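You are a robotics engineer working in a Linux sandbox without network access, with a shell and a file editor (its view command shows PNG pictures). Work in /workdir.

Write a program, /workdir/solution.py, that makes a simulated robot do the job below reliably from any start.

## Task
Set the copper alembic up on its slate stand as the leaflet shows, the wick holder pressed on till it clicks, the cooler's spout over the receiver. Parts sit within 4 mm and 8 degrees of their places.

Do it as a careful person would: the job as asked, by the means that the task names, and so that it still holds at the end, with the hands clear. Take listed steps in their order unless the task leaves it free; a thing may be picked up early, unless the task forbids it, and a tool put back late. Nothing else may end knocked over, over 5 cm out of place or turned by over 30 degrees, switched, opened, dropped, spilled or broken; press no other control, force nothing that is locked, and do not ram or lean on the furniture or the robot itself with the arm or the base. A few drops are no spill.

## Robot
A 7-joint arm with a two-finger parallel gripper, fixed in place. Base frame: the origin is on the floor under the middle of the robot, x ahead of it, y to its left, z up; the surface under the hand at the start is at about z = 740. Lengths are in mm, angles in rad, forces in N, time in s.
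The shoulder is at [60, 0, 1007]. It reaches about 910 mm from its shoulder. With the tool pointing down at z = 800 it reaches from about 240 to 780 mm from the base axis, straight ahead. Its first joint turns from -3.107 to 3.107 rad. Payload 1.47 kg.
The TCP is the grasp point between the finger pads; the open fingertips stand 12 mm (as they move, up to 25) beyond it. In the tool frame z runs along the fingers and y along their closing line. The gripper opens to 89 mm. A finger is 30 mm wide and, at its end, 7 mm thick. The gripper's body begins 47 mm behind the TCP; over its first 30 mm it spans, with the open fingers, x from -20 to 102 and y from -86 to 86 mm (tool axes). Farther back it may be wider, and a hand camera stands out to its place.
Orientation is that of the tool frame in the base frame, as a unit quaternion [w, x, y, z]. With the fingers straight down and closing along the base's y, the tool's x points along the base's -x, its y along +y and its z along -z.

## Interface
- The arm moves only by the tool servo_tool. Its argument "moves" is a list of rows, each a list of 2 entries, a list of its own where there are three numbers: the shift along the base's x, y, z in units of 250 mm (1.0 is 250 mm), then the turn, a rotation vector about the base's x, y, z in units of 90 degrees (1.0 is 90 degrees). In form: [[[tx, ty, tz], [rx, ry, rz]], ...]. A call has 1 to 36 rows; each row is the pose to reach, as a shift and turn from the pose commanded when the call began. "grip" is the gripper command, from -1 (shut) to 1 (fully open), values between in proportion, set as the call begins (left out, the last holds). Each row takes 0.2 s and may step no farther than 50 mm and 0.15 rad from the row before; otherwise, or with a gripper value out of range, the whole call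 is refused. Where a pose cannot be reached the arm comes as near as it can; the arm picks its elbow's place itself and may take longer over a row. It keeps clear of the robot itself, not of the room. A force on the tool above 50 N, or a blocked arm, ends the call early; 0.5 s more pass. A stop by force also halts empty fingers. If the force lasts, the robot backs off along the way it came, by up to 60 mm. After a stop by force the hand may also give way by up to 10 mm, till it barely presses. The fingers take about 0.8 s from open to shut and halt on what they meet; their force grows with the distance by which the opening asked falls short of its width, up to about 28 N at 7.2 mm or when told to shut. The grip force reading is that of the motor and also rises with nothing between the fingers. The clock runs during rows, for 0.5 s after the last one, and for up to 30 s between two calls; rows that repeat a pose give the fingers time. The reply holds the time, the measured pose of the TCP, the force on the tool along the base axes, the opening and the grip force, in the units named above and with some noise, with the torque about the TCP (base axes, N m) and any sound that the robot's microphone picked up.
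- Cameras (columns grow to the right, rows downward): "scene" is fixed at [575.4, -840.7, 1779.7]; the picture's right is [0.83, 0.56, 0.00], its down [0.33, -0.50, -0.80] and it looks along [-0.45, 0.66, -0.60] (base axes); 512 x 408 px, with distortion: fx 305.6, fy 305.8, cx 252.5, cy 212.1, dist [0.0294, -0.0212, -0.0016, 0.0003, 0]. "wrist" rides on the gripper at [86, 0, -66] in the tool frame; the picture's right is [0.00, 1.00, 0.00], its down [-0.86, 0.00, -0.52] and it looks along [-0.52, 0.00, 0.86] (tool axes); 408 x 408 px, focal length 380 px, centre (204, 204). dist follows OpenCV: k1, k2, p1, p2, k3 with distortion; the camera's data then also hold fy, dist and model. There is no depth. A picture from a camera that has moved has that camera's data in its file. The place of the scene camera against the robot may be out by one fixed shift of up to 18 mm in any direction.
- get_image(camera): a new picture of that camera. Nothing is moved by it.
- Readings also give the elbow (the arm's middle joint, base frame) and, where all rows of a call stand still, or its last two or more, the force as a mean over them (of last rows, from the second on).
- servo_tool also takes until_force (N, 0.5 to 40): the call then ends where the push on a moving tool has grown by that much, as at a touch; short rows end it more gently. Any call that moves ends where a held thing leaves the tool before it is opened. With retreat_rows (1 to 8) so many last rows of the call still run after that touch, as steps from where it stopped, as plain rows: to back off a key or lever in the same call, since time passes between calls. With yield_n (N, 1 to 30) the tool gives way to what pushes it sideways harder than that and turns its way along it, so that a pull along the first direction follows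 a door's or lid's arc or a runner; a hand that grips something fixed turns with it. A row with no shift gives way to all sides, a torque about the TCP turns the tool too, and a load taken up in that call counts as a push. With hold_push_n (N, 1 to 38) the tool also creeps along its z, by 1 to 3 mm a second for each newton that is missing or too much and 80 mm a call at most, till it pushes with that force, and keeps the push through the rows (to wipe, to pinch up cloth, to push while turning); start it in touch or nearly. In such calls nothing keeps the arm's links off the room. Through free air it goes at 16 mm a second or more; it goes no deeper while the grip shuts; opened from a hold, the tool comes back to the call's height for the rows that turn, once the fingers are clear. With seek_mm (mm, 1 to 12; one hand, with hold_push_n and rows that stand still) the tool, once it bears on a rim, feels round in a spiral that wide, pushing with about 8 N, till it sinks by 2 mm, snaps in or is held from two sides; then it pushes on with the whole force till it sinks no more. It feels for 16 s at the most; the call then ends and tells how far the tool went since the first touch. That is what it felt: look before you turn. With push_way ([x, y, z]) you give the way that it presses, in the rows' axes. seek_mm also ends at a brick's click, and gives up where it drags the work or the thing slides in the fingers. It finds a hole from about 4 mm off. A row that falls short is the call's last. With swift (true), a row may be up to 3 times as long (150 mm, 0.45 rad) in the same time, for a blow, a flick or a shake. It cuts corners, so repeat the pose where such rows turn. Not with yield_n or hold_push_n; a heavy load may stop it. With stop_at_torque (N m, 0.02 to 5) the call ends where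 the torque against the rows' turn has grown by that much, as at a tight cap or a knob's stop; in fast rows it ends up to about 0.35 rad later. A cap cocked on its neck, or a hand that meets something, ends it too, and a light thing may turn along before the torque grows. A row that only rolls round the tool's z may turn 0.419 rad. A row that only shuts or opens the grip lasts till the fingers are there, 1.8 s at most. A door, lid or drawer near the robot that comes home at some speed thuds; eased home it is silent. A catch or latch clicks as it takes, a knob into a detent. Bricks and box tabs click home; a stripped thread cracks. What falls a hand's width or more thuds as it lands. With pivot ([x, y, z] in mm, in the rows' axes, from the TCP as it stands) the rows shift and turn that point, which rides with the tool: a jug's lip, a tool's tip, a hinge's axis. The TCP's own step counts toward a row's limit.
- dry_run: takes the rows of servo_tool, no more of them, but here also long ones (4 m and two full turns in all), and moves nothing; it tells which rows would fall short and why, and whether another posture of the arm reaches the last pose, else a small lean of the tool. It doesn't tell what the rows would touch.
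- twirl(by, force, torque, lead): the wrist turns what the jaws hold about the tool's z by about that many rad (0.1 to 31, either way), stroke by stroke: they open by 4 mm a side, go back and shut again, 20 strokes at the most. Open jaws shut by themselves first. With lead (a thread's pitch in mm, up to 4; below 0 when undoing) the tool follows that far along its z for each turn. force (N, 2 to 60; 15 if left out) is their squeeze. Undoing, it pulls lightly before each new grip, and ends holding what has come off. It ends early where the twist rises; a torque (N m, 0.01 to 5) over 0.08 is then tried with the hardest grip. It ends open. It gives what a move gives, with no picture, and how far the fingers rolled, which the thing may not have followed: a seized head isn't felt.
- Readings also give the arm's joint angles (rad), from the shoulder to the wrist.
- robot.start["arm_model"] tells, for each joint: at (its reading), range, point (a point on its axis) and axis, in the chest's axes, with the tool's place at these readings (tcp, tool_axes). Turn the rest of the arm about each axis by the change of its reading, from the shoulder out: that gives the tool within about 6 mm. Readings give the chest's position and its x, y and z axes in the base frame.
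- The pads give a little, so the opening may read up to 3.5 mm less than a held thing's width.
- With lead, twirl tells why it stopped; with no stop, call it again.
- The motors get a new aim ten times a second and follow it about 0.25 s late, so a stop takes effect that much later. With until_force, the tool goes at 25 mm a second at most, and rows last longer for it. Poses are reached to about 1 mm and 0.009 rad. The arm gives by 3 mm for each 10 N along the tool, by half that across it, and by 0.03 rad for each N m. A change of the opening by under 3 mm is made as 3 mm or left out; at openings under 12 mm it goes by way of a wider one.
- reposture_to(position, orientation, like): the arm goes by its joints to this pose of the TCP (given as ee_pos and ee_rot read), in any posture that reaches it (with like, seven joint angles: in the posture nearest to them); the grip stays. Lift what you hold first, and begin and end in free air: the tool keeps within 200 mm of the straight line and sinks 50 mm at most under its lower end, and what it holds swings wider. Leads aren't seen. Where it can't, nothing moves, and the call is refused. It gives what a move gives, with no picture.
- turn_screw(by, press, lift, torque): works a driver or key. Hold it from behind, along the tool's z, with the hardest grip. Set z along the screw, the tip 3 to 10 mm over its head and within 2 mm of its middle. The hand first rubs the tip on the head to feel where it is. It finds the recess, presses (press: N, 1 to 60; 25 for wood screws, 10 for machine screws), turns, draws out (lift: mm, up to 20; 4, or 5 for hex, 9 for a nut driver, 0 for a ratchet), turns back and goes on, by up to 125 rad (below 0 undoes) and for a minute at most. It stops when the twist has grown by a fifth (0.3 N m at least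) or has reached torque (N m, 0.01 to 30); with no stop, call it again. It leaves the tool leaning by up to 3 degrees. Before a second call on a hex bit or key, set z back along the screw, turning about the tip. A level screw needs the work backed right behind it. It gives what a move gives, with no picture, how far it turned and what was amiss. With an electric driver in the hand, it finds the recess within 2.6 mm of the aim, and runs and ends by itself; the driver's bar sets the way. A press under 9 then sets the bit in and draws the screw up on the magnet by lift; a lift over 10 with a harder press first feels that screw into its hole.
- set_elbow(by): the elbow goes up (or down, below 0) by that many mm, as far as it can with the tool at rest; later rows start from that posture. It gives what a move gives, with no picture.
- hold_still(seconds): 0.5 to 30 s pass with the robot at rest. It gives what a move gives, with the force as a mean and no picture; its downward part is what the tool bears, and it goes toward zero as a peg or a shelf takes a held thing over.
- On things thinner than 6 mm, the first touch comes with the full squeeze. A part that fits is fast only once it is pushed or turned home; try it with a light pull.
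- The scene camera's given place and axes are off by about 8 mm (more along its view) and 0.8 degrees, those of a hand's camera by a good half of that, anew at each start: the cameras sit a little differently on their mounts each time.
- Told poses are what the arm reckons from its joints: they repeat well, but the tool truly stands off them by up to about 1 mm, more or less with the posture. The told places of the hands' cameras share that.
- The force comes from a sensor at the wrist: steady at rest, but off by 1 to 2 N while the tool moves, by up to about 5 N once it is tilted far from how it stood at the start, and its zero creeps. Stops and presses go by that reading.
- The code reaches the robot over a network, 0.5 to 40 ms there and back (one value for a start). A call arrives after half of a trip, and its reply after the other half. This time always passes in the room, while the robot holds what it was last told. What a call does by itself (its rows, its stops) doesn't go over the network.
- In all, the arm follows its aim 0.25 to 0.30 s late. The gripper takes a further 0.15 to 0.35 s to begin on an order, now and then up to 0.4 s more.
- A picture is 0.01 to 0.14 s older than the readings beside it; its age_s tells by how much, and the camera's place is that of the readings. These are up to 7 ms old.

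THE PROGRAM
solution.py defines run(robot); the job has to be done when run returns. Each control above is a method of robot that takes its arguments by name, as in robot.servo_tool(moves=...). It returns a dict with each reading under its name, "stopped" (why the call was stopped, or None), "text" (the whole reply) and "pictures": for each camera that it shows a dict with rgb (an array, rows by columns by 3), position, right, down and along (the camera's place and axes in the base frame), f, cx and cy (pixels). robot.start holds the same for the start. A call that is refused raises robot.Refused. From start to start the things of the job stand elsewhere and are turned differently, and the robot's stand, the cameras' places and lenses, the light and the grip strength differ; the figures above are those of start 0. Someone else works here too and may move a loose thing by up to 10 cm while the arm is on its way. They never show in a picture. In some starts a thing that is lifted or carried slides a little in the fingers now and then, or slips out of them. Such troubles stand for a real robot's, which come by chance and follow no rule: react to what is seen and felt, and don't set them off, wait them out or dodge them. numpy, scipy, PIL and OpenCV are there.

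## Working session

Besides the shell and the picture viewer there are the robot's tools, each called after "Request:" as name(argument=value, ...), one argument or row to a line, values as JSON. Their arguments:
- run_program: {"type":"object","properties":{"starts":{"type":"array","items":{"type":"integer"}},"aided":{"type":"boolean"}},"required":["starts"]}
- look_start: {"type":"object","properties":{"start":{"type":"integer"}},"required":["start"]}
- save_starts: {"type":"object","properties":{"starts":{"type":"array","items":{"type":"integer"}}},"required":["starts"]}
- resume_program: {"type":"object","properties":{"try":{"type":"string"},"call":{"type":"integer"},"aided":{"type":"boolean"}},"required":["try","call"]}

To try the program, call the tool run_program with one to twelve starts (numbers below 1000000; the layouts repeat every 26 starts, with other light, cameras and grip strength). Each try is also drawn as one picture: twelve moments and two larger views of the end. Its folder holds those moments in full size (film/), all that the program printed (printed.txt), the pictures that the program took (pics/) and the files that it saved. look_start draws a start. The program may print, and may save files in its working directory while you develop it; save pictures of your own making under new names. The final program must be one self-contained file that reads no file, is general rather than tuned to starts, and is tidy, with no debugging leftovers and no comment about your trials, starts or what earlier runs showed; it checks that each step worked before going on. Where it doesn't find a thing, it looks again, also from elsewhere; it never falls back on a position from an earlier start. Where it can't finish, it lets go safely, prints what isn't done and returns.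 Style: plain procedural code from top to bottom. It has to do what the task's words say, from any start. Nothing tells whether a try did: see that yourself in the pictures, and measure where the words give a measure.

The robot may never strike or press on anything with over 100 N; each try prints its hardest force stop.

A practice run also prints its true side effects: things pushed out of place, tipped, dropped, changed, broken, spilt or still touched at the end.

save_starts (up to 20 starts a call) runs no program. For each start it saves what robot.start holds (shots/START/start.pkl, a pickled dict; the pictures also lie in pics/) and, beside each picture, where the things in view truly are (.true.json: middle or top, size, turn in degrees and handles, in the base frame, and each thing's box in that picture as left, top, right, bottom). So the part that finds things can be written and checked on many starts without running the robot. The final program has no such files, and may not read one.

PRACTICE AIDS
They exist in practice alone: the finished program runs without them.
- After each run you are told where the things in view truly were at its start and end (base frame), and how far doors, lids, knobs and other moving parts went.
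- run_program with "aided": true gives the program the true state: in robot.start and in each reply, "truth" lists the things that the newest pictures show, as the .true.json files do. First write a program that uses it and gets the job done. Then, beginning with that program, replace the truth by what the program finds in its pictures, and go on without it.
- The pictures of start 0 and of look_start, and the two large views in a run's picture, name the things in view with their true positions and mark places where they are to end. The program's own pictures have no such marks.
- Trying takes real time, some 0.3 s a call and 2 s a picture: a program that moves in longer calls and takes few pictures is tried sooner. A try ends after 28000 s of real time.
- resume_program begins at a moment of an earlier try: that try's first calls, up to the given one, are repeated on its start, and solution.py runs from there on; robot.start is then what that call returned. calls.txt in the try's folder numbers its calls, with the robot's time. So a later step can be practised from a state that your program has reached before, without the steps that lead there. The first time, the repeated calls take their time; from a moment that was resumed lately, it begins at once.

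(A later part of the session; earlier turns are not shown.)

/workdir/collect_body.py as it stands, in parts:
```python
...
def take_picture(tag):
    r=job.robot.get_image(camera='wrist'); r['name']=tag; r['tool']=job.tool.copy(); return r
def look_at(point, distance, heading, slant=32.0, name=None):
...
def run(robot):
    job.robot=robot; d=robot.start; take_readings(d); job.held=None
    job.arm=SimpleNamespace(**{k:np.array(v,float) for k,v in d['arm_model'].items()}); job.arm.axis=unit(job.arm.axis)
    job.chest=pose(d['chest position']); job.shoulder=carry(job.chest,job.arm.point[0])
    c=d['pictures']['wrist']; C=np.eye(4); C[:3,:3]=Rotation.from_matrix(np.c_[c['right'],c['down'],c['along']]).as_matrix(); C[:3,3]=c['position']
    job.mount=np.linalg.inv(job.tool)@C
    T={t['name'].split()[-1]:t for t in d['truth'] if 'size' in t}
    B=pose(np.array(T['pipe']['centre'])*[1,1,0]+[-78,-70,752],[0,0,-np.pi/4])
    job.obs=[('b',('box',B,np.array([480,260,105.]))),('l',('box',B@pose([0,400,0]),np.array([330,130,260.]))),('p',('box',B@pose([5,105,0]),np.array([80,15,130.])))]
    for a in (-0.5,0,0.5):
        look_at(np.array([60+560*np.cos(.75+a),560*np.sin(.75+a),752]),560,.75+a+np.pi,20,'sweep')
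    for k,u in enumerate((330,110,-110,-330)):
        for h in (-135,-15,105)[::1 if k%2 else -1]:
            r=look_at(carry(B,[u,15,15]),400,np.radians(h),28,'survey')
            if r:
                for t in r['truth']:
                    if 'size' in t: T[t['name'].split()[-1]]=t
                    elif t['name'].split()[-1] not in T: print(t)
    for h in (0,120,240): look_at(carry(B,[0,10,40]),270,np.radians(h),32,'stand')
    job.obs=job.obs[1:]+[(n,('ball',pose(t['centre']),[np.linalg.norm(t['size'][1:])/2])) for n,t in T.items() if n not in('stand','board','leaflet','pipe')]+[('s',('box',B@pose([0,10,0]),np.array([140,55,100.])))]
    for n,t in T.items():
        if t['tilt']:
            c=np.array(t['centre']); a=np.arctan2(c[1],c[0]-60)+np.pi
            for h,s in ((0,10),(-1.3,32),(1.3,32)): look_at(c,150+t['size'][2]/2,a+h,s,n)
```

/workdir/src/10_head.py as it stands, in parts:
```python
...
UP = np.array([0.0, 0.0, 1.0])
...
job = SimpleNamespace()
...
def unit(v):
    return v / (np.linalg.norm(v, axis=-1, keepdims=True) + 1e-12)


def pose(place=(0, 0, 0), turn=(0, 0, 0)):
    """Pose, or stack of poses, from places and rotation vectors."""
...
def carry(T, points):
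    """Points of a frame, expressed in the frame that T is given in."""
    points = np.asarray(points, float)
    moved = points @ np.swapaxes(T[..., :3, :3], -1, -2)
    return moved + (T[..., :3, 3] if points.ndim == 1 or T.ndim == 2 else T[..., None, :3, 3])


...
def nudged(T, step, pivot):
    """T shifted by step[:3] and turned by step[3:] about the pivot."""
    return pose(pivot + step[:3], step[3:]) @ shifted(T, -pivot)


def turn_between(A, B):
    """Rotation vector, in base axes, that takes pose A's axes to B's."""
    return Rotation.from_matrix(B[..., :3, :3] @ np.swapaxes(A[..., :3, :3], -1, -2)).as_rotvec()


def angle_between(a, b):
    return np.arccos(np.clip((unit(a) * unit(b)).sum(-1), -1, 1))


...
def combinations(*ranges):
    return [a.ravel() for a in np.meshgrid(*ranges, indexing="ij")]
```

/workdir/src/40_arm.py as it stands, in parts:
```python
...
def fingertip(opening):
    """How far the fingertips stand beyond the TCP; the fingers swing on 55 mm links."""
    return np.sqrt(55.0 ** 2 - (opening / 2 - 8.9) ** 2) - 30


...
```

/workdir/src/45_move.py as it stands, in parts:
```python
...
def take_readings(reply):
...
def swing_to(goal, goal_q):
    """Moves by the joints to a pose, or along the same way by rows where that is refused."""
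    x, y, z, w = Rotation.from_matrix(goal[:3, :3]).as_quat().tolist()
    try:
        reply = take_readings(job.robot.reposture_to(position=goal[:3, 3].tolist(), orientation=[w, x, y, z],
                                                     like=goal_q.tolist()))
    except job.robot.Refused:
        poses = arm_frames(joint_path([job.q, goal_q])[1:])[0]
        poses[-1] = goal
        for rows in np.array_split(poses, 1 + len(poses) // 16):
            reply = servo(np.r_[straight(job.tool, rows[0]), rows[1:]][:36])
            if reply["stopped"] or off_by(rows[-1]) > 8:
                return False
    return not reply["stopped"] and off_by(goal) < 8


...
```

Request:
run_program(
  starts=[21,24,7,18,2,13],
  aided=true,
)

```text
start 21: the program ran to its end; ended at 96 s after 63 calls; force stops 0; side effects: none; picture: runs/010_start21/film.png
truly, at the start (base frame, mm): glass spirit burner middle [478.0, 163.0, 768.0], turned -108.0 degrees; slotted iron stove middle [372.0, 209.0, 779.0], turned 11.0 degrees; round copper boiler middle [290.0, 477.0, 793.0], turned 88.0 degrees; copper herb column middle [399.0, 407.0, 781.0], turned -45.0 degrees; packed herb insert middle [459.0, 572.0, 771.0], turned -123.0 degrees; copper onion dome middle [384.0, 528.0, 785.0], turned -45.0 degrees; blue banded receiver middle [532.0, 94.0, 777.0], turned 82.0 degrees; spouted copper cooler middle [747.0, 149.0, 789.0], turned 50.0 degrees; copper cooling coil middle [806.0, 92.0, 804.0], turned 73.0 degrees; swan neck pipe middle [615.0, 340.0, 817.0], turned -45.0 degrees; brass wick holder middle [642.0, 399.0, 751.0], turned -49.0 degrees; slate alembic stand middle [544.0, 276.0, 801.0], turned -45.0 degrees
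truly, at the end (base frame, mm): glass spirit burner middle [478.0, 163.0, 768.0], turned -108.0 degrees; slotted iron stove middle [372.0, 209.0, 779.0], turned 11.0 degrees; round copper boiler middle [290.0, 477.0, 793.0], turned 88.0 degrees; copper herb column middle [399.0, 407.0, 781.0], turned -45.0 degrees; packed herb insert middle [508.0, 545.0, 766.0], turned -130.0 degrees; copper onion dome middle [384.0, 528.0, 785.0], turned -45.0 degrees; blue banded receiver middle [532.0, 94.0, 777.0], turned 82.0 degrees; spouted copper cooler middle [747.0, 149.0, 789.0], turned 50.0 degrees; copper cooling coil middle [806.0, 92.0, 804.0], turned 73.0 degrees; swan neck pipe middle [615.0, 340.0, 817.0], turned -45.0 degrees; brass wick holder middle [642.0, 399.0, 751.0], turned -49.0 degrees; slate alembic stand middle [544.0, 276.0, 801.0], turned -45.0 degrees; alembic parts board middle [537.0, 269.0, 789.0], turned -45.0 degrees; alembic leaflet middle [743.0, 537.0, 873.0], turned -54.0 degrees
sweep 0.01 0.9 0.58; sweep 0.01 1.6 0.38; sweep 0.0 1.0 0.38; survey 0.01 1.6 0.73; survey 0.01 1.4 1.31; survey 0.04 1.1 0.5; survey 0.01 1.2 0.25; survey 0.03 0.3 0.84; survey 0.02 0.8 0.36; survey 0.04 1.0 0.16; survey 0.01 0.8 0.3; survey 0.05 0.9 0.71; survey 0.15 0.7 0.54; survey 0.04 1.2 0.53; survey 0.05 1.0 0.39; {'name': 'purple t-shirt', 'centre': [58.0, 853.0, 766.0], 'corners': [[115.0, 959.0, 743.0], [-56.0, 949.0, 748.0], [-6.0, 742.0, 746.0], [158.0, 764.0, 769.0]], 'top_z': 820.0, 'own_corners': [[35.0, 798.0, 746.0], [21.0, 850.0, 742.0], [89.0, 836.0, 741.0], [-46.0, 956.0, 747.0]], 'lies_open': 0.2, 'neck': [59.0, 908.0, 742.0]}
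stand 0.01 1.7 0.37; stand 0.04 0.6 0.33; stand 0.09 1.0 0.57; stove 0.07 1.8 0.39; stove 0.01 0.9 0.74; stove 0.01 0.6 0.45; insert 0.01 1.1 1.1; insert 0.05 0.7 0.74; insert 0.02 1.3 0.46; holder 0.02 1.1 2.53; holder 0.01 1.9 2.65;

start 24: the program ran to its end; ended at 144 s after 87 calls; force stops 0; side effects: none; picture: runs/010_start24/film.png
truly, at the start (base frame, mm): glass spirit burner middle [517.0, 76.0, 764.0], turned -32.0 degrees; slotted iron stove middle [193.0, 393.0, 780.0], turned -128.0 degrees; round copper boiler middle [130.0, 596.0, 780.0], turned 110.0 degrees; copper herb column middle [263.0, 457.0, 781.0], turned 69.0 degrees; packed herb insert middle [457.0, 573.0, 771.0], turned 142.0 degrees; copper onion dome middle [273.0, 618.0, 785.0], turned 13.0 degrees; blue banded receiver middle [433.0, 209.0, 777.0], turned -121.0 degrees; spouted copper cooler middle [754.0, 293.0, 783.0], turned 27.0 degrees; copper cooling coil middle [762.0, 26.0, 764.0], turned -44.0 degrees; swan neck pipe middle [544.0, 410.0, 817.0], turned -45.0 degrees; brass wick holder middle [601.0, 176.0, 763.0], turned -133.0 degrees; slate alembic stand middle [474.0, 347.0, 801.0], turned -45.0 degrees; alembic parts board middle [467.0, 340.0, 789.0], turned -45.0 degrees
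truly, at the end (base frame, mm): glass spirit burner middle [517.0, 76.0, 764.0], turned -32.0 degrees; round copper boiler middle [130.0, 596.0, 780.0], turned 110.0 degrees; copper onion dome middle [273.0, 618.0, 785.0], turned 13.0 degrees; blue banded receiver middle [433.0, 209.0, 777.0], turned -121.0 degrees; spouted copper cooler middle [754.0, 293.0, 783.0], turned 27.0 degrees; copper cooling coil middle [762.0, 26.0, 764.0], turned -44.0 degrees; brass wick holder middle [601.0, 176.0, 763.0], turned -133.0 degrees
sweep 0.09 1.4 0.72; sweep 0.17 1.0 0.25; sweep 0.42 1.5 0.29; survey 0.03 1.4 0.73; survey 0.0 0.6 0.98; survey 0.03 1.2 0.42; survey 0.1 1.8 0.24; survey 0.04 0.7 0.51; survey 0.06 1.0 0.38; survey 0.03 1.3 0.15; survey 0.02 1.0 0.31; survey 0.07 1.3 0.85; survey 0.04 1.4 0.64; survey 0.04 1.0 0.47; survey 0.03 1.3 0.79; stand 0.01 0.9 0.32; stand 0.0 1.0 0.31; stand 0.11 1.3 0.58; burner 0.0 1.2 0.39; burner 0.1 1.3 0.75; burner 0.01 0.9 0.47; stove 0.03 0.6 0.62; stove 0.19 1.1 0.74; stove 0.06 0.8 0.48; boiler 0.02 1.3 0.68; boiler 0.01 1.1 0.63; boiler 0.01 0.5 0.45; insert 0.01 0.7 0.53; insert 0.02 0.6 0.65; insert 0.01 1.2 0.45; cooler 0.01 0.7 0.72; cooler 0.0 0.4 0.67; cooler 0.01 0.9 0.49; coil 0.03 1.2 0.62; coil 0.04 1.0 0.65; coil 0.02 0.8 0.46;

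start 7: the program ran to its end; ended at 109 s after 72 calls; force stops 0; side effects: none; picture: runs/010_start7/film.png
truly, at the start (base frame, mm): glass spirit burner middle [425.0, 96.0, 763.0], turned 144.0 degrees; slotted iron stove middle [297.0, 304.0, 784.0], turned -45.0 degrees; round copper boiler middle [238.0, 449.0, 793.0], turned 137.0 degrees; copper herb column middle [475.0, 504.0, 771.0], turned 86.0 degrees; packed herb insert middle [337.0, 473.0, 778.0], turned 83.0 degrees; copper onion dome middle [539.0, 484.0, 763.0], turned -70.0 degrees; blue banded receiver middle [701.0, 220.0, 777.0], turned -119.0 degrees; spouted copper cooler middle [587.0, -33.0, 789.0], turned -140.0 degrees; copper cooling coil middle [778.0, -98.0, 764.0], turned 134.0 degrees; swan neck pipe middle [580.0, 304.0, 817.0], turned -45.0 degrees; slate alembic stand middle [509.0, 241.0, 801.0], turned -45.0 degrees; alembic parts board middle [502.0, 234.0, 789.0], turned -45.0 degrees
truly, at the end (base frame, mm): glass spirit burner middle [425.0, 96.0, 763.0], turned 144.0 degrees; slotted iron stove middle [297.0, 304.0, 784.0], turned -45.0 degrees; round copper boiler middle [238.0, 449.0, 793.0], turned 137.0 degrees; packed herb insert middle [337.0, 473.0, 778.0], turned 83.0 degrees; spouted copper cooler middle [587.0, -33.0, 789.0], turned -140.0 degrees; copper cooling coil middle [778.0, -98.0, 764.0], turned 134.0 degrees; swan neck pipe middle [580.0, 304.0, 817.0], turned -45.0 degrees; slate alembic stand middle [509.0, 241.0, 801.0], turned -45.0 degrees; alembic parts board middle [502.0, 234.0, 789.0], turned -45.0 degrees
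sweep 0.17 0.9 0.69; sweep 0.09 3.0 0.25; sweep 0.35 1.5 0.27; survey 0.03 2.2 0.72; survey 0.01 1.7 1.08; survey 0.06 1.3 0.42; survey 0.02 1.6 0.3; survey 0.03 1.3 0.48; survey 0.03 1.2 0.41; survey 0.04 1.2 0.17; survey 0.04 0.9 0.3; survey 0.07 0.6 0.69; survey 0.07 0.9 0.58; survey 0.02 1.1 0.5; survey 0.05 1.4 0.35; {'name': 'purple t-shirt', 'centre': [23.0, 818.0, 766.0], 'corners': [[79.0, 924.0, 743.0], [-92.0, 914.0, 748.0], [-41.0, 706.0, 746.0], [122.0, 728.0, 769.0]], 'top_z': 820.0, 'own_corners': [[0.0, 763.0, 746.0], [-15.0, 814.0, 742.0], [53.0, 801.0, 741.0], [-81.0, 920.0, 747.0]], 'lies_open': 0.2, 'neck': [24.0, 873.0, 742.0]}
stand 0.01 1.3 0.33; stand 0.13 1.2 0.32; stand 0.04 0.9 0.56; burner 0.02 1.0 0.35; burner 0.04 0.6 0.76; burner 0.01 0.9 0.46; column 0.01 1.0 0.78; column 0.05 0.6 0.74; column 0.0 0.7 1.06; dome 0.01 1.1 0.81; dome 0.01 1.1 1.27; dome 0.02 1.3 1.15; coil 0.01 0.8 0.56; coil 0.02 0.7 0.56; coil 0.01 0.7 0.5;

start 18: the program ran to its end; ended at 69 s after 49 calls; force stops 0; side effects: none; picture: runs/010_start18/film.png
truly, at the start (base frame, mm): glass spirit burner middle [312.0, 280.0, 764.0], turned -52.0 degrees; slotted iron stove middle [116.0, 499.0, 784.0], turned 79.0 degrees; round copper boiler middle [211.0, 440.0, 793.0], turned -44.0 degrees; copper herb column middle [323.0, 209.0, 763.0], turned 141.0 degrees; packed herb insert middle [396.0, 594.0, 778.0], turned 80.0 degrees; copper onion dome middle [217.0, 575.0, 785.0], turned 134.0 degrees; blue banded receiver middle [469.0, 204.0, 777.0], turned -9.0 degrees; spouted copper cooler middle [631.0, 248.0, 789.0], turned -132.0 degrees; copper cooling coil middle [692.0, 115.0, 792.0], turned 41.0 degrees; swan neck pipe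 middle [509.0, 445.0, 817.0], turned -45.0 degrees; brass wick holder middle [273.0, 363.0, 763.0], turned 9.0 degrees; slate alembic stand middle [438.0, 382.0, 801.0], turned -45.0 degrees; alembic parts board middle [431.0, 375.0, 789.0], turned -45.0 degrees; alembic leaflet middle [550.0, 659.0, 873.0], turned -47.0 degrees
truly, at the end (base frame, mm): glass spirit burner middle [312.0, 280.0, 764.0], turned -52.0 degrees; copper herb column middle [323.0, 209.0, 763.0], turned 141.0 degrees; packed herb insert middle [396.0, 594.0, 778.0], turned 80.0 degrees; copper onion dome middle [217.0, 575.0, 785.0], turned 134.0 degrees; blue banded receiver middle [469.0, 204.0, 777.0], turned -9.0 degrees; spouted copper cooler middle [631.0, 248.0, 789.0], turned -132.0 degrees; copper cooling coil middle [692.0, 115.0, 792.0], turned 41.0 degrees; swan neck pipe middle [509.0, 445.0, 817.0], turned -45.0 degrees; brass wick holder middle [273.0, 363.0, 763.0], turned 9.0 degrees; slate alembic stand middle [438.0, 382.0, 801.0], turned -45.0 degrees; alembic parts board middle [431.0, 375.0, 789.0], turned -45.0 degrees
sweep 0.39 0.6 0.48; sweep 0.12 1.9 0.25; sweep 0.15 2.1 0.25; survey 0.02 2.7 0.45; survey 0.02 1.2 0.79; survey 0.05 1.2 0.4; survey 0.06 0.9 0.5; survey 0.05 0.9 0.58; survey 0.08 1.4 0.35; survey 0.05 1.6 0.18; survey 0.01 1.2 0.34; survey 0.06 1.2 0.85; survey 0.01 1.1 0.66; survey 0.01 0.9 0.45; survey 0.05 1.3 0.78; stand 0.01 1.3 0.37; stand 0.01 1.0 0.29; stand 0.06 0.7 0.84; burner 0.03 0.7 0.44; burner 0.07 1.0 0.31; burner 0.03 0.8 0.47; column 0.05 1.0 0.55; column 0.01 0.6 0.7; column 0.06 0.7 0.45;

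start 2: the program ran to its end; ended at 94 s after 60 calls; force stops 0; side effects: none; picture: runs/010_start2/film.png
truly, at the start (base frame, mm): glass spirit burner middle [278.0, 340.0, 768.0], turned 150.0 degrees; slotted iron stove middle [226.0, 446.0, 784.0], turned -45.0 degrees; round copper boiler middle [172.0, 534.0, 793.0], turned -144.0 degrees; copper herb column middle [340.0, 565.0, 781.0], turned 114.0 degrees; packed herb insert middle [428.0, 601.0, 771.0], turned -102.0 degrees; copper onion dome middle [276.0, 667.0, 785.0], turned -145.0 degrees; blue banded receiver middle [720.0, 362.0, 758.0], turned -44.0 degrees; spouted copper cooler middle [420.0, 212.0, 789.0], turned 28.0 degrees; copper cooling coil middle [611.0, 101.0, 804.0], turned -59.0 degrees; swan neck pipe middle [509.0, 446.0, 817.0], turned -45.0 degrees; brass wick holder middle [571.0, 224.0, 763.0], turned 153.0 degrees; slate alembic stand middle [438.0, 382.0, 801.0], turned -45.0 degrees; alembic parts board middle [431.0, 375.0, 789.0], turned -45.0 degrees
truly, at the end (base frame, mm): glass spirit burner middle [278.0, 340.0, 768.0], turned 150.0 degrees; slotted iron stove middle [226.0, 446.0, 784.0], turned -45.0 degrees; round copper boiler middle [172.0, 534.0, 793.0], turned -144.0 degrees; copper herb column middle [340.0, 565.0, 781.0], turned 114.0 degrees; packed herb insert middle [428.0, 601.0, 771.0], turned -102.0 degrees; copper onion dome middle [276.0, 667.0, 785.0], turned -145.0 degrees; blue banded receiver middle [720.0, 362.0, 758.0], turned -44.0 degrees; spouted copper cooler middle [420.0, 212.0, 789.0], turned 28.0 degrees; copper cooling coil middle [611.0, 101.0, 804.0], turned -59.0 degrees; swan neck pipe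 middle [509.0, 446.0, 817.0], turned -45.0 degrees; alembic leaflet middle [747.0, 554.0, 873.0], turned -51.0 degrees; slate alembic stand middle [438.0, 382.0, 801.0], turned -45.0 degrees; alembic parts board middle [431.0, 375.0, 789.0], turned -45.0 degrees
sweep 0.11 0.7 0.72; sweep 0.14 1.0 0.25; sweep 0.4 1.6 0.28; survey 0.01 1.8 0.45; survey 0.03 1.2 0.78; survey 0.07 1.1 0.41; survey 0.04 0.8 0.5; survey 0.04 0.8 0.58; survey 0.04 0.7 0.35; survey 0.03 1.4 0.17; survey 0.0 0.8 0.34; survey 0.05 0.8 0.86; survey 0.03 1.6 0.66; survey 0.02 0.7 0.46; survey 0.05 0.6 0.78; stand 0.01 1.4 0.37; stand 0.03 0.8 0.29; stand 0.16 0.5 0.6; insert 0.03 1.0 1.22; insert 0.07 0.6 0.56; insert 0.0 0.6 0.46; receiver 0.01 1.6 1.07; receiver 0.03 1.5 1.11; receiver 0.01 0.8 0.57;

start 13: the program ran to its end; ended at 89 s after 57 calls; force stops 0; side effects: none; picture: runs/010_start13/film.png
truly, at the start (base frame, mm): glass spirit burner middle [386.0, 135.0, 764.0], turned 26.0 degrees; slotted iron stove middle [190.0, 349.0, 784.0], turned 50.0 degrees; round copper boiler middle [194.0, 508.0, 793.0], turned -118.0 degrees; copper herb column middle [262.0, 429.0, 781.0], turned -132.0 degrees; packed herb insert middle [404.0, 525.0, 778.0], turned 41.0 degrees; copper onion dome middle [395.0, 765.0, 763.0], turned 128.0 degrees; blue banded receiver middle [301.0, 260.0, 777.0], turned -60.0 degrees; spouted copper cooler middle [614.0, 175.0, 789.0], turned 164.0 degrees; copper cooling coil middle [684.0, 110.0, 804.0], turned 49.0 degrees; swan neck pipe middle [509.0, 375.0, 817.0], turned -45.0 degrees; brass wick holder middle [267.0, 315.0, 763.0], turned -31.0 degrees; slate alembic stand middle [438.0, 311.0, 801.0], turned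 -45.0 degrees; alembic parts board middle [431.0, 304.0, 789.0], turned -45.0 degrees; alembic leaflet middle [612.0, 579.0, 873.0], turned -42.0 degrees
truly, at the end (base frame, mm): glass spirit burner middle [386.0, 135.0, 764.0], turned 26.0 degrees; slotted iron stove middle [190.0, 349.0, 784.0], turned 50.0 degrees; round copper boiler middle [194.0, 508.0, 793.0], turned -118.0 degrees; copper herb column middle [262.0, 429.0, 781.0], turned -132.0 degrees; packed herb insert middle [404.0, 525.0, 778.0], turned 41.0 degrees; copper onion dome middle [395.0, 765.0, 763.0], turned 128.0 degrees; blue banded receiver middle [301.0, 260.0, 777.0], turned -60.0 degrees; spouted copper cooler middle [614.0, 175.0, 789.0], turned 164.0 degrees; copper cooling coil middle [684.0, 110.0, 804.0], turned 49.0 degrees; swan neck pipe middle [509.0, 375.0, 817.0], turned -45.0 degrees; brass wick holder middle [267.0, 315.0, 763.0], turned -31.0 degrees; alembic leaflet middle [612.0, 579.0, 873.0], turned -42.0 degrees; purple t-shirt middle [-48.0, 889.0, 766.0], its own corners (two of the hem, then the upper outer ends) [[-70.0, 834.0, 746.0], [-85.0, 885.0, 742.0], [-17.0, 872.0, 741.0], [-152.0, 991.0, 747.0]], the middle of its top edge [-46.0, 944.0, 742.0], 20% lying open; slate alembic stand middle [438.0, 311.0, 801.0], turned -45.0 degrees; alembic parts board middle [431.0, 304.0, 789.0], turned -45.0 degrees
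sweep 0.33 1.2 0.46; sweep 0.07 1.9 0.25; sweep 0.2 2.2 0.25; survey 0.02 1.2 0.41; survey 0.01 1.5 0.77; survey 0.05 0.7 0.39; survey 0.02 1.5 0.24; survey 0.03 0.9 0.44; survey 0.05 1.1 0.36; survey 0.04 1.0 0.15; survey 0.01 0.7 0.31; survey 0.05 1.3 0.83; survey 0.27 0.7 0.8; survey 0.01 0.8 0.64; survey 0.02 0.9 0.43; {'name': 'purple t-shirt', 'centre': [-48.0, 889.0, 766.0], 'corners': [[9.0, 994.0, 743.0], [-162.0, 985.0, 748.0], [-112.0, 777.0, 746.0], [52.0, 799.0, 769.0]], 'top_z': 820.0, 'own_corners': [[-70.0, 834.0, 746.0], [-85.0, 885.0, 742.0], [-17.0, 872.0, 741.0], [-152.0, 991.0, 747.0]], 'lies_open': 0.2, 'neck': [-46.0, 944.0, 742.0]}
stand 0.01 1.1 0.47; stand 0.06 1.0 0.3; stand 0.03 0.9 0.58; burner 0.03 1.5 0.46; burner 0.02 1.0 0.74; burner 0.07 0.5 0.46; dome 0.01 0.6 2.17; dome 0.01 1.0 0.69; dome 0.02 0.8 1.71;
```

```bash
cd /workdir; cat > src/20_shapes.py <<'E'
# ---------------------------------------------------------------- shapes

def piece(kind, **fields):
    empty = np.zeros((0, 3))
    blank = dict(skin=None, crease=empty, crease_way=empty, crease_normal=empty)
    return SimpleNamespace(kind=kind, **{**blank, **fields})


def turned(outline, at=(0, 0, 0)):
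    """A lathe-turned piece. Its outline runs (radius, height) outward from the foot, up and back in;
    a word in it names the material from there on."""
    corners, materials = [], []
    for entry in outline:
        if isinstance(entry, str):
            material = entry
        else:
            corners.append(entry)
            materials.append(material)
    corners, materials = np.array(corners, float), np.array(materials[1:])
    ways = np.diff(corners, axis=0)
    normals = unit(ways[:, ::-1] * [1, -1])
    sharp = (angle_between(normals[:-1], normals[1:]) > 0.55) | (materials[:-1] != materials[1:])
    blend = np.r_[normals[:1], unit(normals[:-1] + normals[1:]), normals[-1:]]
    is_crease = np.r_[True, sharp, True]
    rows, smooth, row_materials = [], [], []
    for i, way in enumerate(ways):
        count = int(np.ceil(np.linalg.norm(way) / 2.2))
        share = (np.arange(count)[:, None] + 0.5) / count
        first, last = (normals[i] if is_crease[j] else blend[j] for j in (i, i + 1))
        rows.append(np.c_[corners[i] + share * way, unit(first + share * (last - first))])
        smooth += [True] * (count - 1) + [not is_crease[i + 1]]
        row_materials += [materials[i]] * count
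    rows = np.concatenate(rows)

    def spun(flat, count):
        turn = np.arange(count) * 2 * np.pi / count
        r, z = np.broadcast_arrays(flat[..., :1], flat[..., 1:] + 0 * turn)
        return np.stack([r * np.cos(turn), r * np.sin(turn), z], -1)

    circles = [(corners[i], blend[i], max(16, int(2.2 * corners[i, 0])))
               for i in np.flatnonzero(is_crease & (corners[:, 0] > 1))]
    section = np.zeros((int(corners[:, 1].max() * 4) + 3, int(corners[:, 0].max() * 4) + 3), np.uint8)
    cv2.fillPoly(section, [np.rint(corners * 4).astype(np.int32)], 1)
    around = 48 if corners[:, 0].max() > 12 else 24
    return piece("turned", at=np.array(at, float), corners=corners, section=section,
                 skin=spun(rows[:, :2], around) + at, skin_normal=spun(rows[:, 2:], around),
                 smooth=np.array(smooth[:-1]), materials=np.array(row_materials),
                 crease=np.concatenate([spun(c, n) for c, _, n in circles]) + at,
                 crease_way=np.concatenate([np.cross(UP, spun(np.array([1.0, 0]), n)) for _, _, n in circles]),
                 crease_normal=np.concatenate([spun(b, n) for _, b, n in circles]))


def tube(material, radius, path):
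    """A thin tube along a path of (x, z) points."""
    path = np.array(path, float)
    run = np.r_[0, np.cumsum(np.linalg.norm(np.diff(path, axis=0), axis=1))]
    at = np.linspace(1, run[-1] - 1, int(run[-1] / 2))
    centres = np.c_[np.interp(at, run, path[:, 0]), 0 * at, np.interp(at, run, path[:, 1])]
    across = np.cross(unit(np.gradient(centres, axis=0)), [0, 1, 0])
    turn = np.arange(16)[:, None] * np.pi / 8
    normals = across[:, None] * np.cos(turn) + np.sin(turn) * [0, 1, 0]
    return piece("tube", centres=centres, radius=radius, skin=centres[:, None] + radius * normals, skin_normal=normals,
                 smooth=np.zeros(len(at) - 1, bool), materials=np.full(len(at), material))


def slab(low, high):
    """A box, seen by its top and bottom edges."""
    low, high = np.array(low, float), np.array(high, float)
    points, ways, normals = [], [], []
    for long, side, level in zip(*combinations([0, 1], [0, 1], [0, 1])):
        line = np.tile([low, high][level], (int((high - low)[long] / 5), 1))
        line[:, long] = np.linspace(low[long] + 3, high[long] - 3, len(line))
        line[:, 1 - long] = [low, high][side][1 - long]
        points.append(line)
        ways.append(0 * line + np.eye(3)[long])
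        normals.append(0 * line + unit(np.eye(3)[1 - long] * (2 * side - 1) + UP))
    return piece("slab", low=low, high=high, crease=np.concatenate(points), crease_way=np.concatenate(ways),
                 crease_normal=np.concatenate(normals))


def is_inside(shape, points):
    if shape.kind == "slab":
        return ((points > shape.low) & (points < shape.high)).all(-1)
    local = points - shape.at
    rows, columns = shape.section.shape
    r = np.minimum(np.hypot(local[..., 0], local[..., 1]) * 4 + 0.5, columns - 1).astype(int)
    z = np.clip(local[..., 2] * 4 + 0.5, -1, rows - 1).astype(int)
    return shape.section[z, r] > 0


def is_hidden(model, points, eye):
    """Which points (model frame) the model's own solid hides from the eye."""
    hidden = np.zeros(len(points), bool)
    rays = unit(eye - points)
    for shape in model.pieces:
        if shape.kind == "tube":
            continue
        if shape.kind == "slab":
            centre, size, stride = (shape.low + shape.high) / 2, np.linalg.norm(shape.high - shape.low) / 2, 25
            steps = np.array([1.5, 4, 9, 20, 45])
        else:
            radius, height = shape.corners.max(0)
            foot = shape.corners[:, 1].min()
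            centre, size = shape.at + UP * (height + foot) / 2, np.hypot(radius, (height - foot) / 2)
            steps = np.arange(0, 2 * size, 1.4)
        nearest = ((centre - points) * rays).sum(1)
        miss = np.linalg.norm(centre - points - nearest[:, None] * rays, axis=1)
        test = np.flatnonzero((miss < size) & (nearest > -size) & ~hidden)
        begin = np.maximum(nearest[test] - size, 0)[:, None]
        samples = points[test, None] + (begin + steps)[..., None] * rays[test, None]
        hidden[test] = is_inside(shape, samples).any(1)
    return hidden


def visible_edges(model, eye):
    """Points on the creases and outlines that the eye (model frame) sees, each with the normal
    of the plane through the eye that touches the edge there."""
    points, planes, normals = [], [], []
    for shape in model.pieces:
        across = unit(np.cross(shape.crease_way, shape.crease - eye))
        points.append(shape.crease)
        planes.append(across * np.where((across * shape.crease_normal).sum(1, keepdims=True) < 0, -1, 1))
        normals.append(shape.crease_normal)
        if shape.skin is None:
            continue
        facing = ((eye - shape.skin) * shape.skin_normal).sum(2)
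        for axis in (0, 1):
            beside = np.roll(facing, -1, axis)
            flips = facing * beside < 0
            if axis == 0:
                flips &= np.r_[shape.smooth, False][:, None]
            i, j = np.nonzero(flips)
            k, m = (i + 1, j) if axis == 0 else (i, (j + 1) % facing.shape[1])
            share = (facing[i, j] / (facing[i, j] - beside[i, j]))[:, None]
            normal = unit(shape.skin_normal[i, j] * (1 - share) + shape.skin_normal[k, m] * share)
            points.append(shape.skin[i, j] * (1 - share) + shape.skin[k, m] * share)
            planes.append(normal)
            normals.append(normal)
    points, planes, normals = (np.concatenate(a) for a in (points, planes, normals))
    seen = ~is_hidden(model, points + 0.5 * normals, eye)
    return points[seen], planes[seen]


E
cat > src/30_see.py <<'E'
# ---------------------------------------------------------------- pictures

def make_view(picture):
    """A wrist picture with its colour gradients and the pose that the camera was told to have."""
    rgb = picture["rgb"].astype(np.float32) / 255
    told = pose(picture["position"])
    told[:3, :3] = Rotation.from_matrix(np.c_[picture["right"], picture["down"], picture["along"]]).as_matrix()
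    mix = np.array([[0.33, 0.33, 0.33], [2.0, -2.0, 0], [0.75, 0.75, -1.5]], np.float32)
    channels = cv2.GaussianBlur(rgb @ mix.T, (0, 0), 0.7)
    level = cv2.GaussianBlur(channels[..., 0], (0, 0), 4)[..., None] + 0.08
    return SimpleNamespace(rgb=rgb, told=told, f=picture["f"], middle=np.array([picture["cx"], picture["cy"]]) - 0.5,
                           across=cv2.Scharr(channels, -1, 1, 0) / (32 * level),
                           downward=cv2.Scharr(channels, -1, 0, 1) / (32 * level),
                           tool=told @ np.linalg.inv(job.mount), opening=job.opening)


def camera_of(view):
    return view.told @ job.mount_error


def project(view, points):
    """Pixel places and depths of points."""
    camera = camera_of(view)
    local = (points - camera[:3, 3]) @ camera[:3, :3]
    depth = np.maximum(local[..., 2], 1)
    return view.middle + view.f * local[..., :2] / depth[..., None], depth


def sample(image, pixels):
    flat = pixels.reshape(-1, 2).astype(np.float32)
    padded = np.resize(flat, (len(flat) // 512 + 1, 512, 2)) if len(flat) else np.zeros((1, 1, 2), np.float32)
    values = cv2.remap(image, padded, None, cv2.INTER_LINEAR)
    return values.reshape((-1,) + image.shape[2:])[:len(flat)].reshape(pixels.shape[:-1] + image.shape[2:])


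def open_pixels(view):
    """1 where the picture shows the room, 0 on the fingers and along its border."""
    mask = np.zeros(view.rgb.shape[:2], np.uint8)
    mask[3:-3, 3:-3] = 1
    tip, half = fingertip(view.opening), view.opening / 2
    for side in (-1, 1):
        for thick, ahead, behind in ((8, 1, 14), (15, -11, 60)):
            corners = np.stack(combinations([-17, 17], side * np.array([half - 1.2, half + thick]),
                                            [tip + ahead, tip - behind]), 1)
            pixels = project(view, carry(view.tool, corners))[0]
            cv2.fillConvexPoly(mask, cv2.convexHull(np.rint(pixels).astype(np.int32)), 0)
    return mask


def edge_evidence(model, T, view, others, reach, most=260):
    """For the model's edge points in a view: the edge strength along each point's normal, in half
    pixels up to reach either way, and how many pixels a shift of each point moves its edge."""
    camera = camera_of(view)
    eye = camera[:3, 3]
    points, planes = visible_edges(model, carry(np.linalg.inv(T), eye))
    every = np.linspace(0, len(points) - 1, min(most, len(points))).astype(int)
    points, planes = carry(T, points[every]), planes[every] @ T[:3, :3].T
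    pixels, depth = project(view, points)
    keep = sample(view.open, pixels) > 0
    for other, at in others:
        back = np.linalg.inv(at)
        keep[keep] = ~is_hidden(other, carry(back, points[keep] + 0.7 * planes[keep]), carry(back, eye))
    points, planes, pixels, depth = points[keep], planes[keep], pixels[keep], depth[keep]
    flat = planes @ camera[:3, :2]
    normals = unit(flat)
    probes = pixels[:, None] + np.arange(-2 * reach, 2 * reach + 1)[:, None] / 2 * normals[:, None]
    across, downward = sample(view.across, probes), sample(view.downward, probes)
    nx, ny = (normals[:, None, k, None].astype(np.float32) for k in (0, 1))
    crossing = np.linalg.norm(across * nx + downward * ny, axis=2)
    lengthwise = np.linalg.norm(across * ny - downward * nx, axis=2)
    strength = np.maximum(crossing - 0.7 * lengthwise, 0)
    gain = planes * (view.f / depth / np.linalg.norm(flat, axis=1))[:, None]
    return SimpleNamespace(points=points, gain=gain, strength=strength / (strength + 0.06), pixels=pixels,
                           normals=normals, view=view)


def rigid_gain(evidence, pivot):
    """Pixels by which each edge moves for a small shift and turn about the pivot."""
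    return np.c_[evidence.gain, np.cross(evidence.points - pivot, evidence.gain)]


def nearest_peaks(strength, spread):
    """Offset in pixels and strength of the likeliest edge along each normal."""
    middle = strength.shape[1] // 2
    before, here, after = strength[:, :-2], strength[:, 1:-1], strength[:, 2:]
    offsets = (np.arange(1, 2 * middle) - middle) / 2
    merit = here * ((here >= before) & (here > after)) * np.exp(-0.5 * (offsets / spread) ** 2)
    rows, best = np.arange(len(here)), merit.argmax(1)
    a, b, c = before[rows, best], here[rows, best], after[rows, best]
    return offsets[best] + np.clip((c - a) / (2 * np.maximum(2 * b - a - c, 1e-6)), -0.5, 0.5) / 2, merit[rows, best]


def best_guess(strength, gain, spread, start):
    """The step, within about spread of start, that lays the edges on the strongest gradients."""
    random = np.random.default_rng(0)
    middle = strength.shape[1] // 2
    rows = np.arange(len(strength))[:, None] * strength.shape[1]
    mean, covariance = start, np.diag(spread ** 2)
    for blur in (4.0, 3.0, 2.0, 1.5, 1.0, 0.7):
        soft = cv2.GaussianBlur(strength, (0, 0), sigmaX=blur, sigmaY=0.01)
        soft -= soft.mean(1, keepdims=True)
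        soft[:, [0, -1]] = 0
        steps = random.multivariate_normal(mean, covariance, 300, method="eigh")
        steps[0] = mean
        columns = np.clip(2 * gain @ steps.T + middle + 0.5, 0, 2 * middle).astype(int)
        merit = soft.ravel()[rows + columns].mean(0) - 0.002 * (((steps - start) / spread) ** 2).sum(1)
        elite = steps[np.argsort(-merit)[:25]]
        mean, covariance = elite[:8].mean(0), 1.2 * np.cov(elite.T) + np.diag((0.04 * spread) ** 2)
    return mean


def least_squares(strength, gain, spread, start, width):
    """The step that best lays the edges on their nearest peaks, held loosely to start."""
    offsets, merit = nearest_peaks(strength, width)
    step = np.zeros(len(spread))
    for _ in range(4):
        weights = merit / (1 + ((offsets - gain @ step) / (0.45 * width)) ** 2) ** 2 * 0.5
        step = np.linalg.solve(gain.T @ (gain * weights[:, None]) + np.diag(spread ** -2.0),
                               gain.T @ (weights * offsets) + start / spread ** 2)
    return step


def edge_support(strength):
    """How much stronger the gradient is on the model's edges than beside them."""
    middle = strength.shape[1] // 2
    if len(strength) < 15:
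        return 0.0
    return float((strength[:, middle - 1:middle + 2].max(1) - 0.6 * strength.mean(1)).mean())


def fit(model, T, views, spread, others=(), axes=None, rounds=(10, 6, -2, -1.5, -1.2)):
    """Fits a model's pose to the edges in the views. The pose may change by about spread (three
    shifts, three turns, along the given axes). A round is a search so many pixels wide or, when
    negative, a fine adjustment. Returns the pose and its edge support."""
    start, spread = T, np.maximum(np.array(spread, float), 1e-5)
    basis = np.kron(np.eye(2), np.eye(3) if axes is None else axes)
    for k, width in enumerate(rounds):
        pivot = carry(T, model.middle)
        evidence = [edge_evidence(model, T, view, others, max(width, 4), 140 if width > 0 else 320) for view in views]
        strength = np.concatenate([e.strength for e in evidence])
        if len(strength) < 15:
            return T, 0.0
        gain = np.concatenate([rigid_gain(e, pivot) for e in evidence]) @ basis
        if width > 0:
            step = best_guess(strength, gain, spread * (1 if k == 0 else 0.5), np.zeros(6))
        else:
            home = np.r_[carry(start, model.middle) - pivot, turn_between(T, start)] @ basis
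            step = least_squares(strength, gain, spread, home, -width)
        T = nudged(T, basis @ step, pivot)
    return T, edge_support(np.concatenate([edge_evidence(model, T, view, others, 4).strength for view in views]))


def calibrate(things, views, rounds):
    """Fits the camera's seat on the hand together with the poses of level things, given as
    (model, pose) pairs. Returns their poses."""
    poses = [T for _, T in things]
    spread = np.r_[[4.0] * 3, [0.008] * 3, np.tile([4, 4, 2, 1e-4, 1e-4, 0.02], len(things))]
    for k, width in enumerate(rounds):
        strength, gain = [], []
        for n, (model, _) in enumerate(things):
            for view in views:
                evidence = edge_evidence(model, poses[n], view, (), max(width, 4), 150 if width > 0 else 700)
                camera = camera_of(view)
                rows = np.zeros((len(evidence.points), len(spread)))
                rows[:, :6] = -rigid_gain(evidence, camera[:3, 3]) @ np.kron(np.eye(2), camera[:3, :3])
                rows[:, 6 * n + 6:6 * n + 12] = rigid_gain(evidence, carry(poses[n], model.middle))
                strength.append(evidence.strength)
                gain.append(rows)
        strength, gain = np.concatenate(strength), np.concatenate(gain)
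        home = np.zeros(len(spread))
        if width > 0:
            step = best_guess(strength, gain, spread * 0.7 ** k, home)
        else:
            home[:6] = -np.r_[job.mount_error[:3, 3], turn_between(np.eye(4), job.mount_error)]
            step = least_squares(strength, gain, spread, home, -width)
        job.mount_error = job.mount_error @ pose(step[:3], step[3:6])
        poses = [nudged(T, step[6 * n + 6:6 * n + 12], carry(T, things[n][0].middle)) for n, T in enumerate(poses)]
    return poses


E
cat > dev.py <<'E'
import pickle,glob,time,sys,re
def _src(pat): return ''.join(open(f).read() for f in sorted(glob.glob('/workdir/src/'+pat)))
exec(compile(_src('*.py'),'all','exec'))
def load(run):
    L=pickle.load(open(f'/workdir/runs/{run}/log.pkl','rb')); d=L[0][2]
    job.arm=SimpleNamespace(**{k:np.array(v,float) for k,v in d['arm_model'].items()}); job.arm.axis=unit(job.arm.axis)
    job.chest=pose(d['chest position']); job.shoulder=carry(job.chest,job.arm.point[0])
    take_readings(d); job.mount=np.eye(4); job.mount_error=np.eye(4); job.held=None
    job.mount=np.linalg.inv(job.tool)@make_view(d['pictures']['wrist']).told
    V=[];T={}
    for i,(n,k,r) in enumerate(L):
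        if 'ee_pos' in r: take_readings(r)
        for t in r.get('truth',[]):
            if 'size' in t: T.setdefault(t['name'].split()[-1],t)
        if n=='get_image' and 'wrist' in r['pictures']:
            v=make_view(r['pictures']['wrist']); v.name=r.get('name'); v.truth={t['name'].split()[-1]:t for t in r.get('truth',[])}; v.open=open_pixels(v); v.call=i; V.append(v)
    return V,T
def remask(V):
    for v in V: v.open=open_pixels(v)
def overlay(view,things,centre=None,half=None,size=500,dots=True):
    if centre is None: u,s=np.array([203.5,203.5]),204
    else: u,z=project(view,np.array(centre,float)); s=half*view.f/z
    k=size/(2*s); M=np.array([[1/k,0,u[0]-s],[0,1/k,u[1]-s]])
    im=cv2.warpAffine((view.rgb[:,:,::-1]**0.75*255).astype('u1'),M,(size,size),flags=cv2.INTER_CUBIC|cv2.WARP_INVERSE_MAP)
    for m,T in things:
        e=edge_evidence(m,T,view,(),2,3000)
        for p in (e.pixels-u+s)*k: cv2.circle(im,(int(p[0]*8),int(p[1]*8)),8,(255,255,0),-1,cv2.LINE_AA,3)
    return im
def grid(ims,n,path='/workdir/v/a.png'):
    ims=list(ims); ims+=[ims[0]*0]*(-len(ims)%n); cv2.imwrite(path,np.vstack([np.hstack(ims[i:i+n]) for i in range(0,len(ims),n)]))
def mk(*pieces,middle=(0,0,0)): return SimpleNamespace(pieces=list(pieces),middle=np.array(middle,float))
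np.set_printoptions(precision=2,suppress=True,linewidth=170)
E
cat > /tmp/t.py <<'E'
import sys; sys.path.insert(0,'/workdir')
from dev import *
def ring(r0,r1,h,at): return turned(['brass',(r0,0),(r1,0),(r1,h),(r0,h),(r0,0)],at)
H=14
m=mk(slab((-140,-55,0),(140,55,H)),ring(29,32,8,(-85,0,H)),ring(21,24,5,(-85,0,H)),ring(19,22,6,(103,0,H)),
 turned(['brass',(0,0),(22,0),(22,4),(10,4),(10,65),(34,65),(34,99-H),(30,99-H),(30,70),(0,70)],(45,0,H)))
V,T=load('007_start0')
P=pose([403.05,346.48,752],[0,0,-np.pi/4])
t=time.time()
P,=calibrate([(m,P)],V,(16,12,8,5,-2,-2,-1.5,-1.5)); print(time.time()-t,P[:3,3],job.mount_error)
grid([overlay(V[i],[(m,P)],size=650) for i in (0,3,4,7,9,11)],3)
E
python3 /tmp/t.py
```

```text
0.612187385559082 [402.89 345.68 753.65] [[ 1.    0.   -0.01 -4.63]
 [-0.01  1.   -0.01 -0.3 ]
 [ 0.01  0.01  1.    2.89]
 [ 0.    0.    0.    1.  ]]
```

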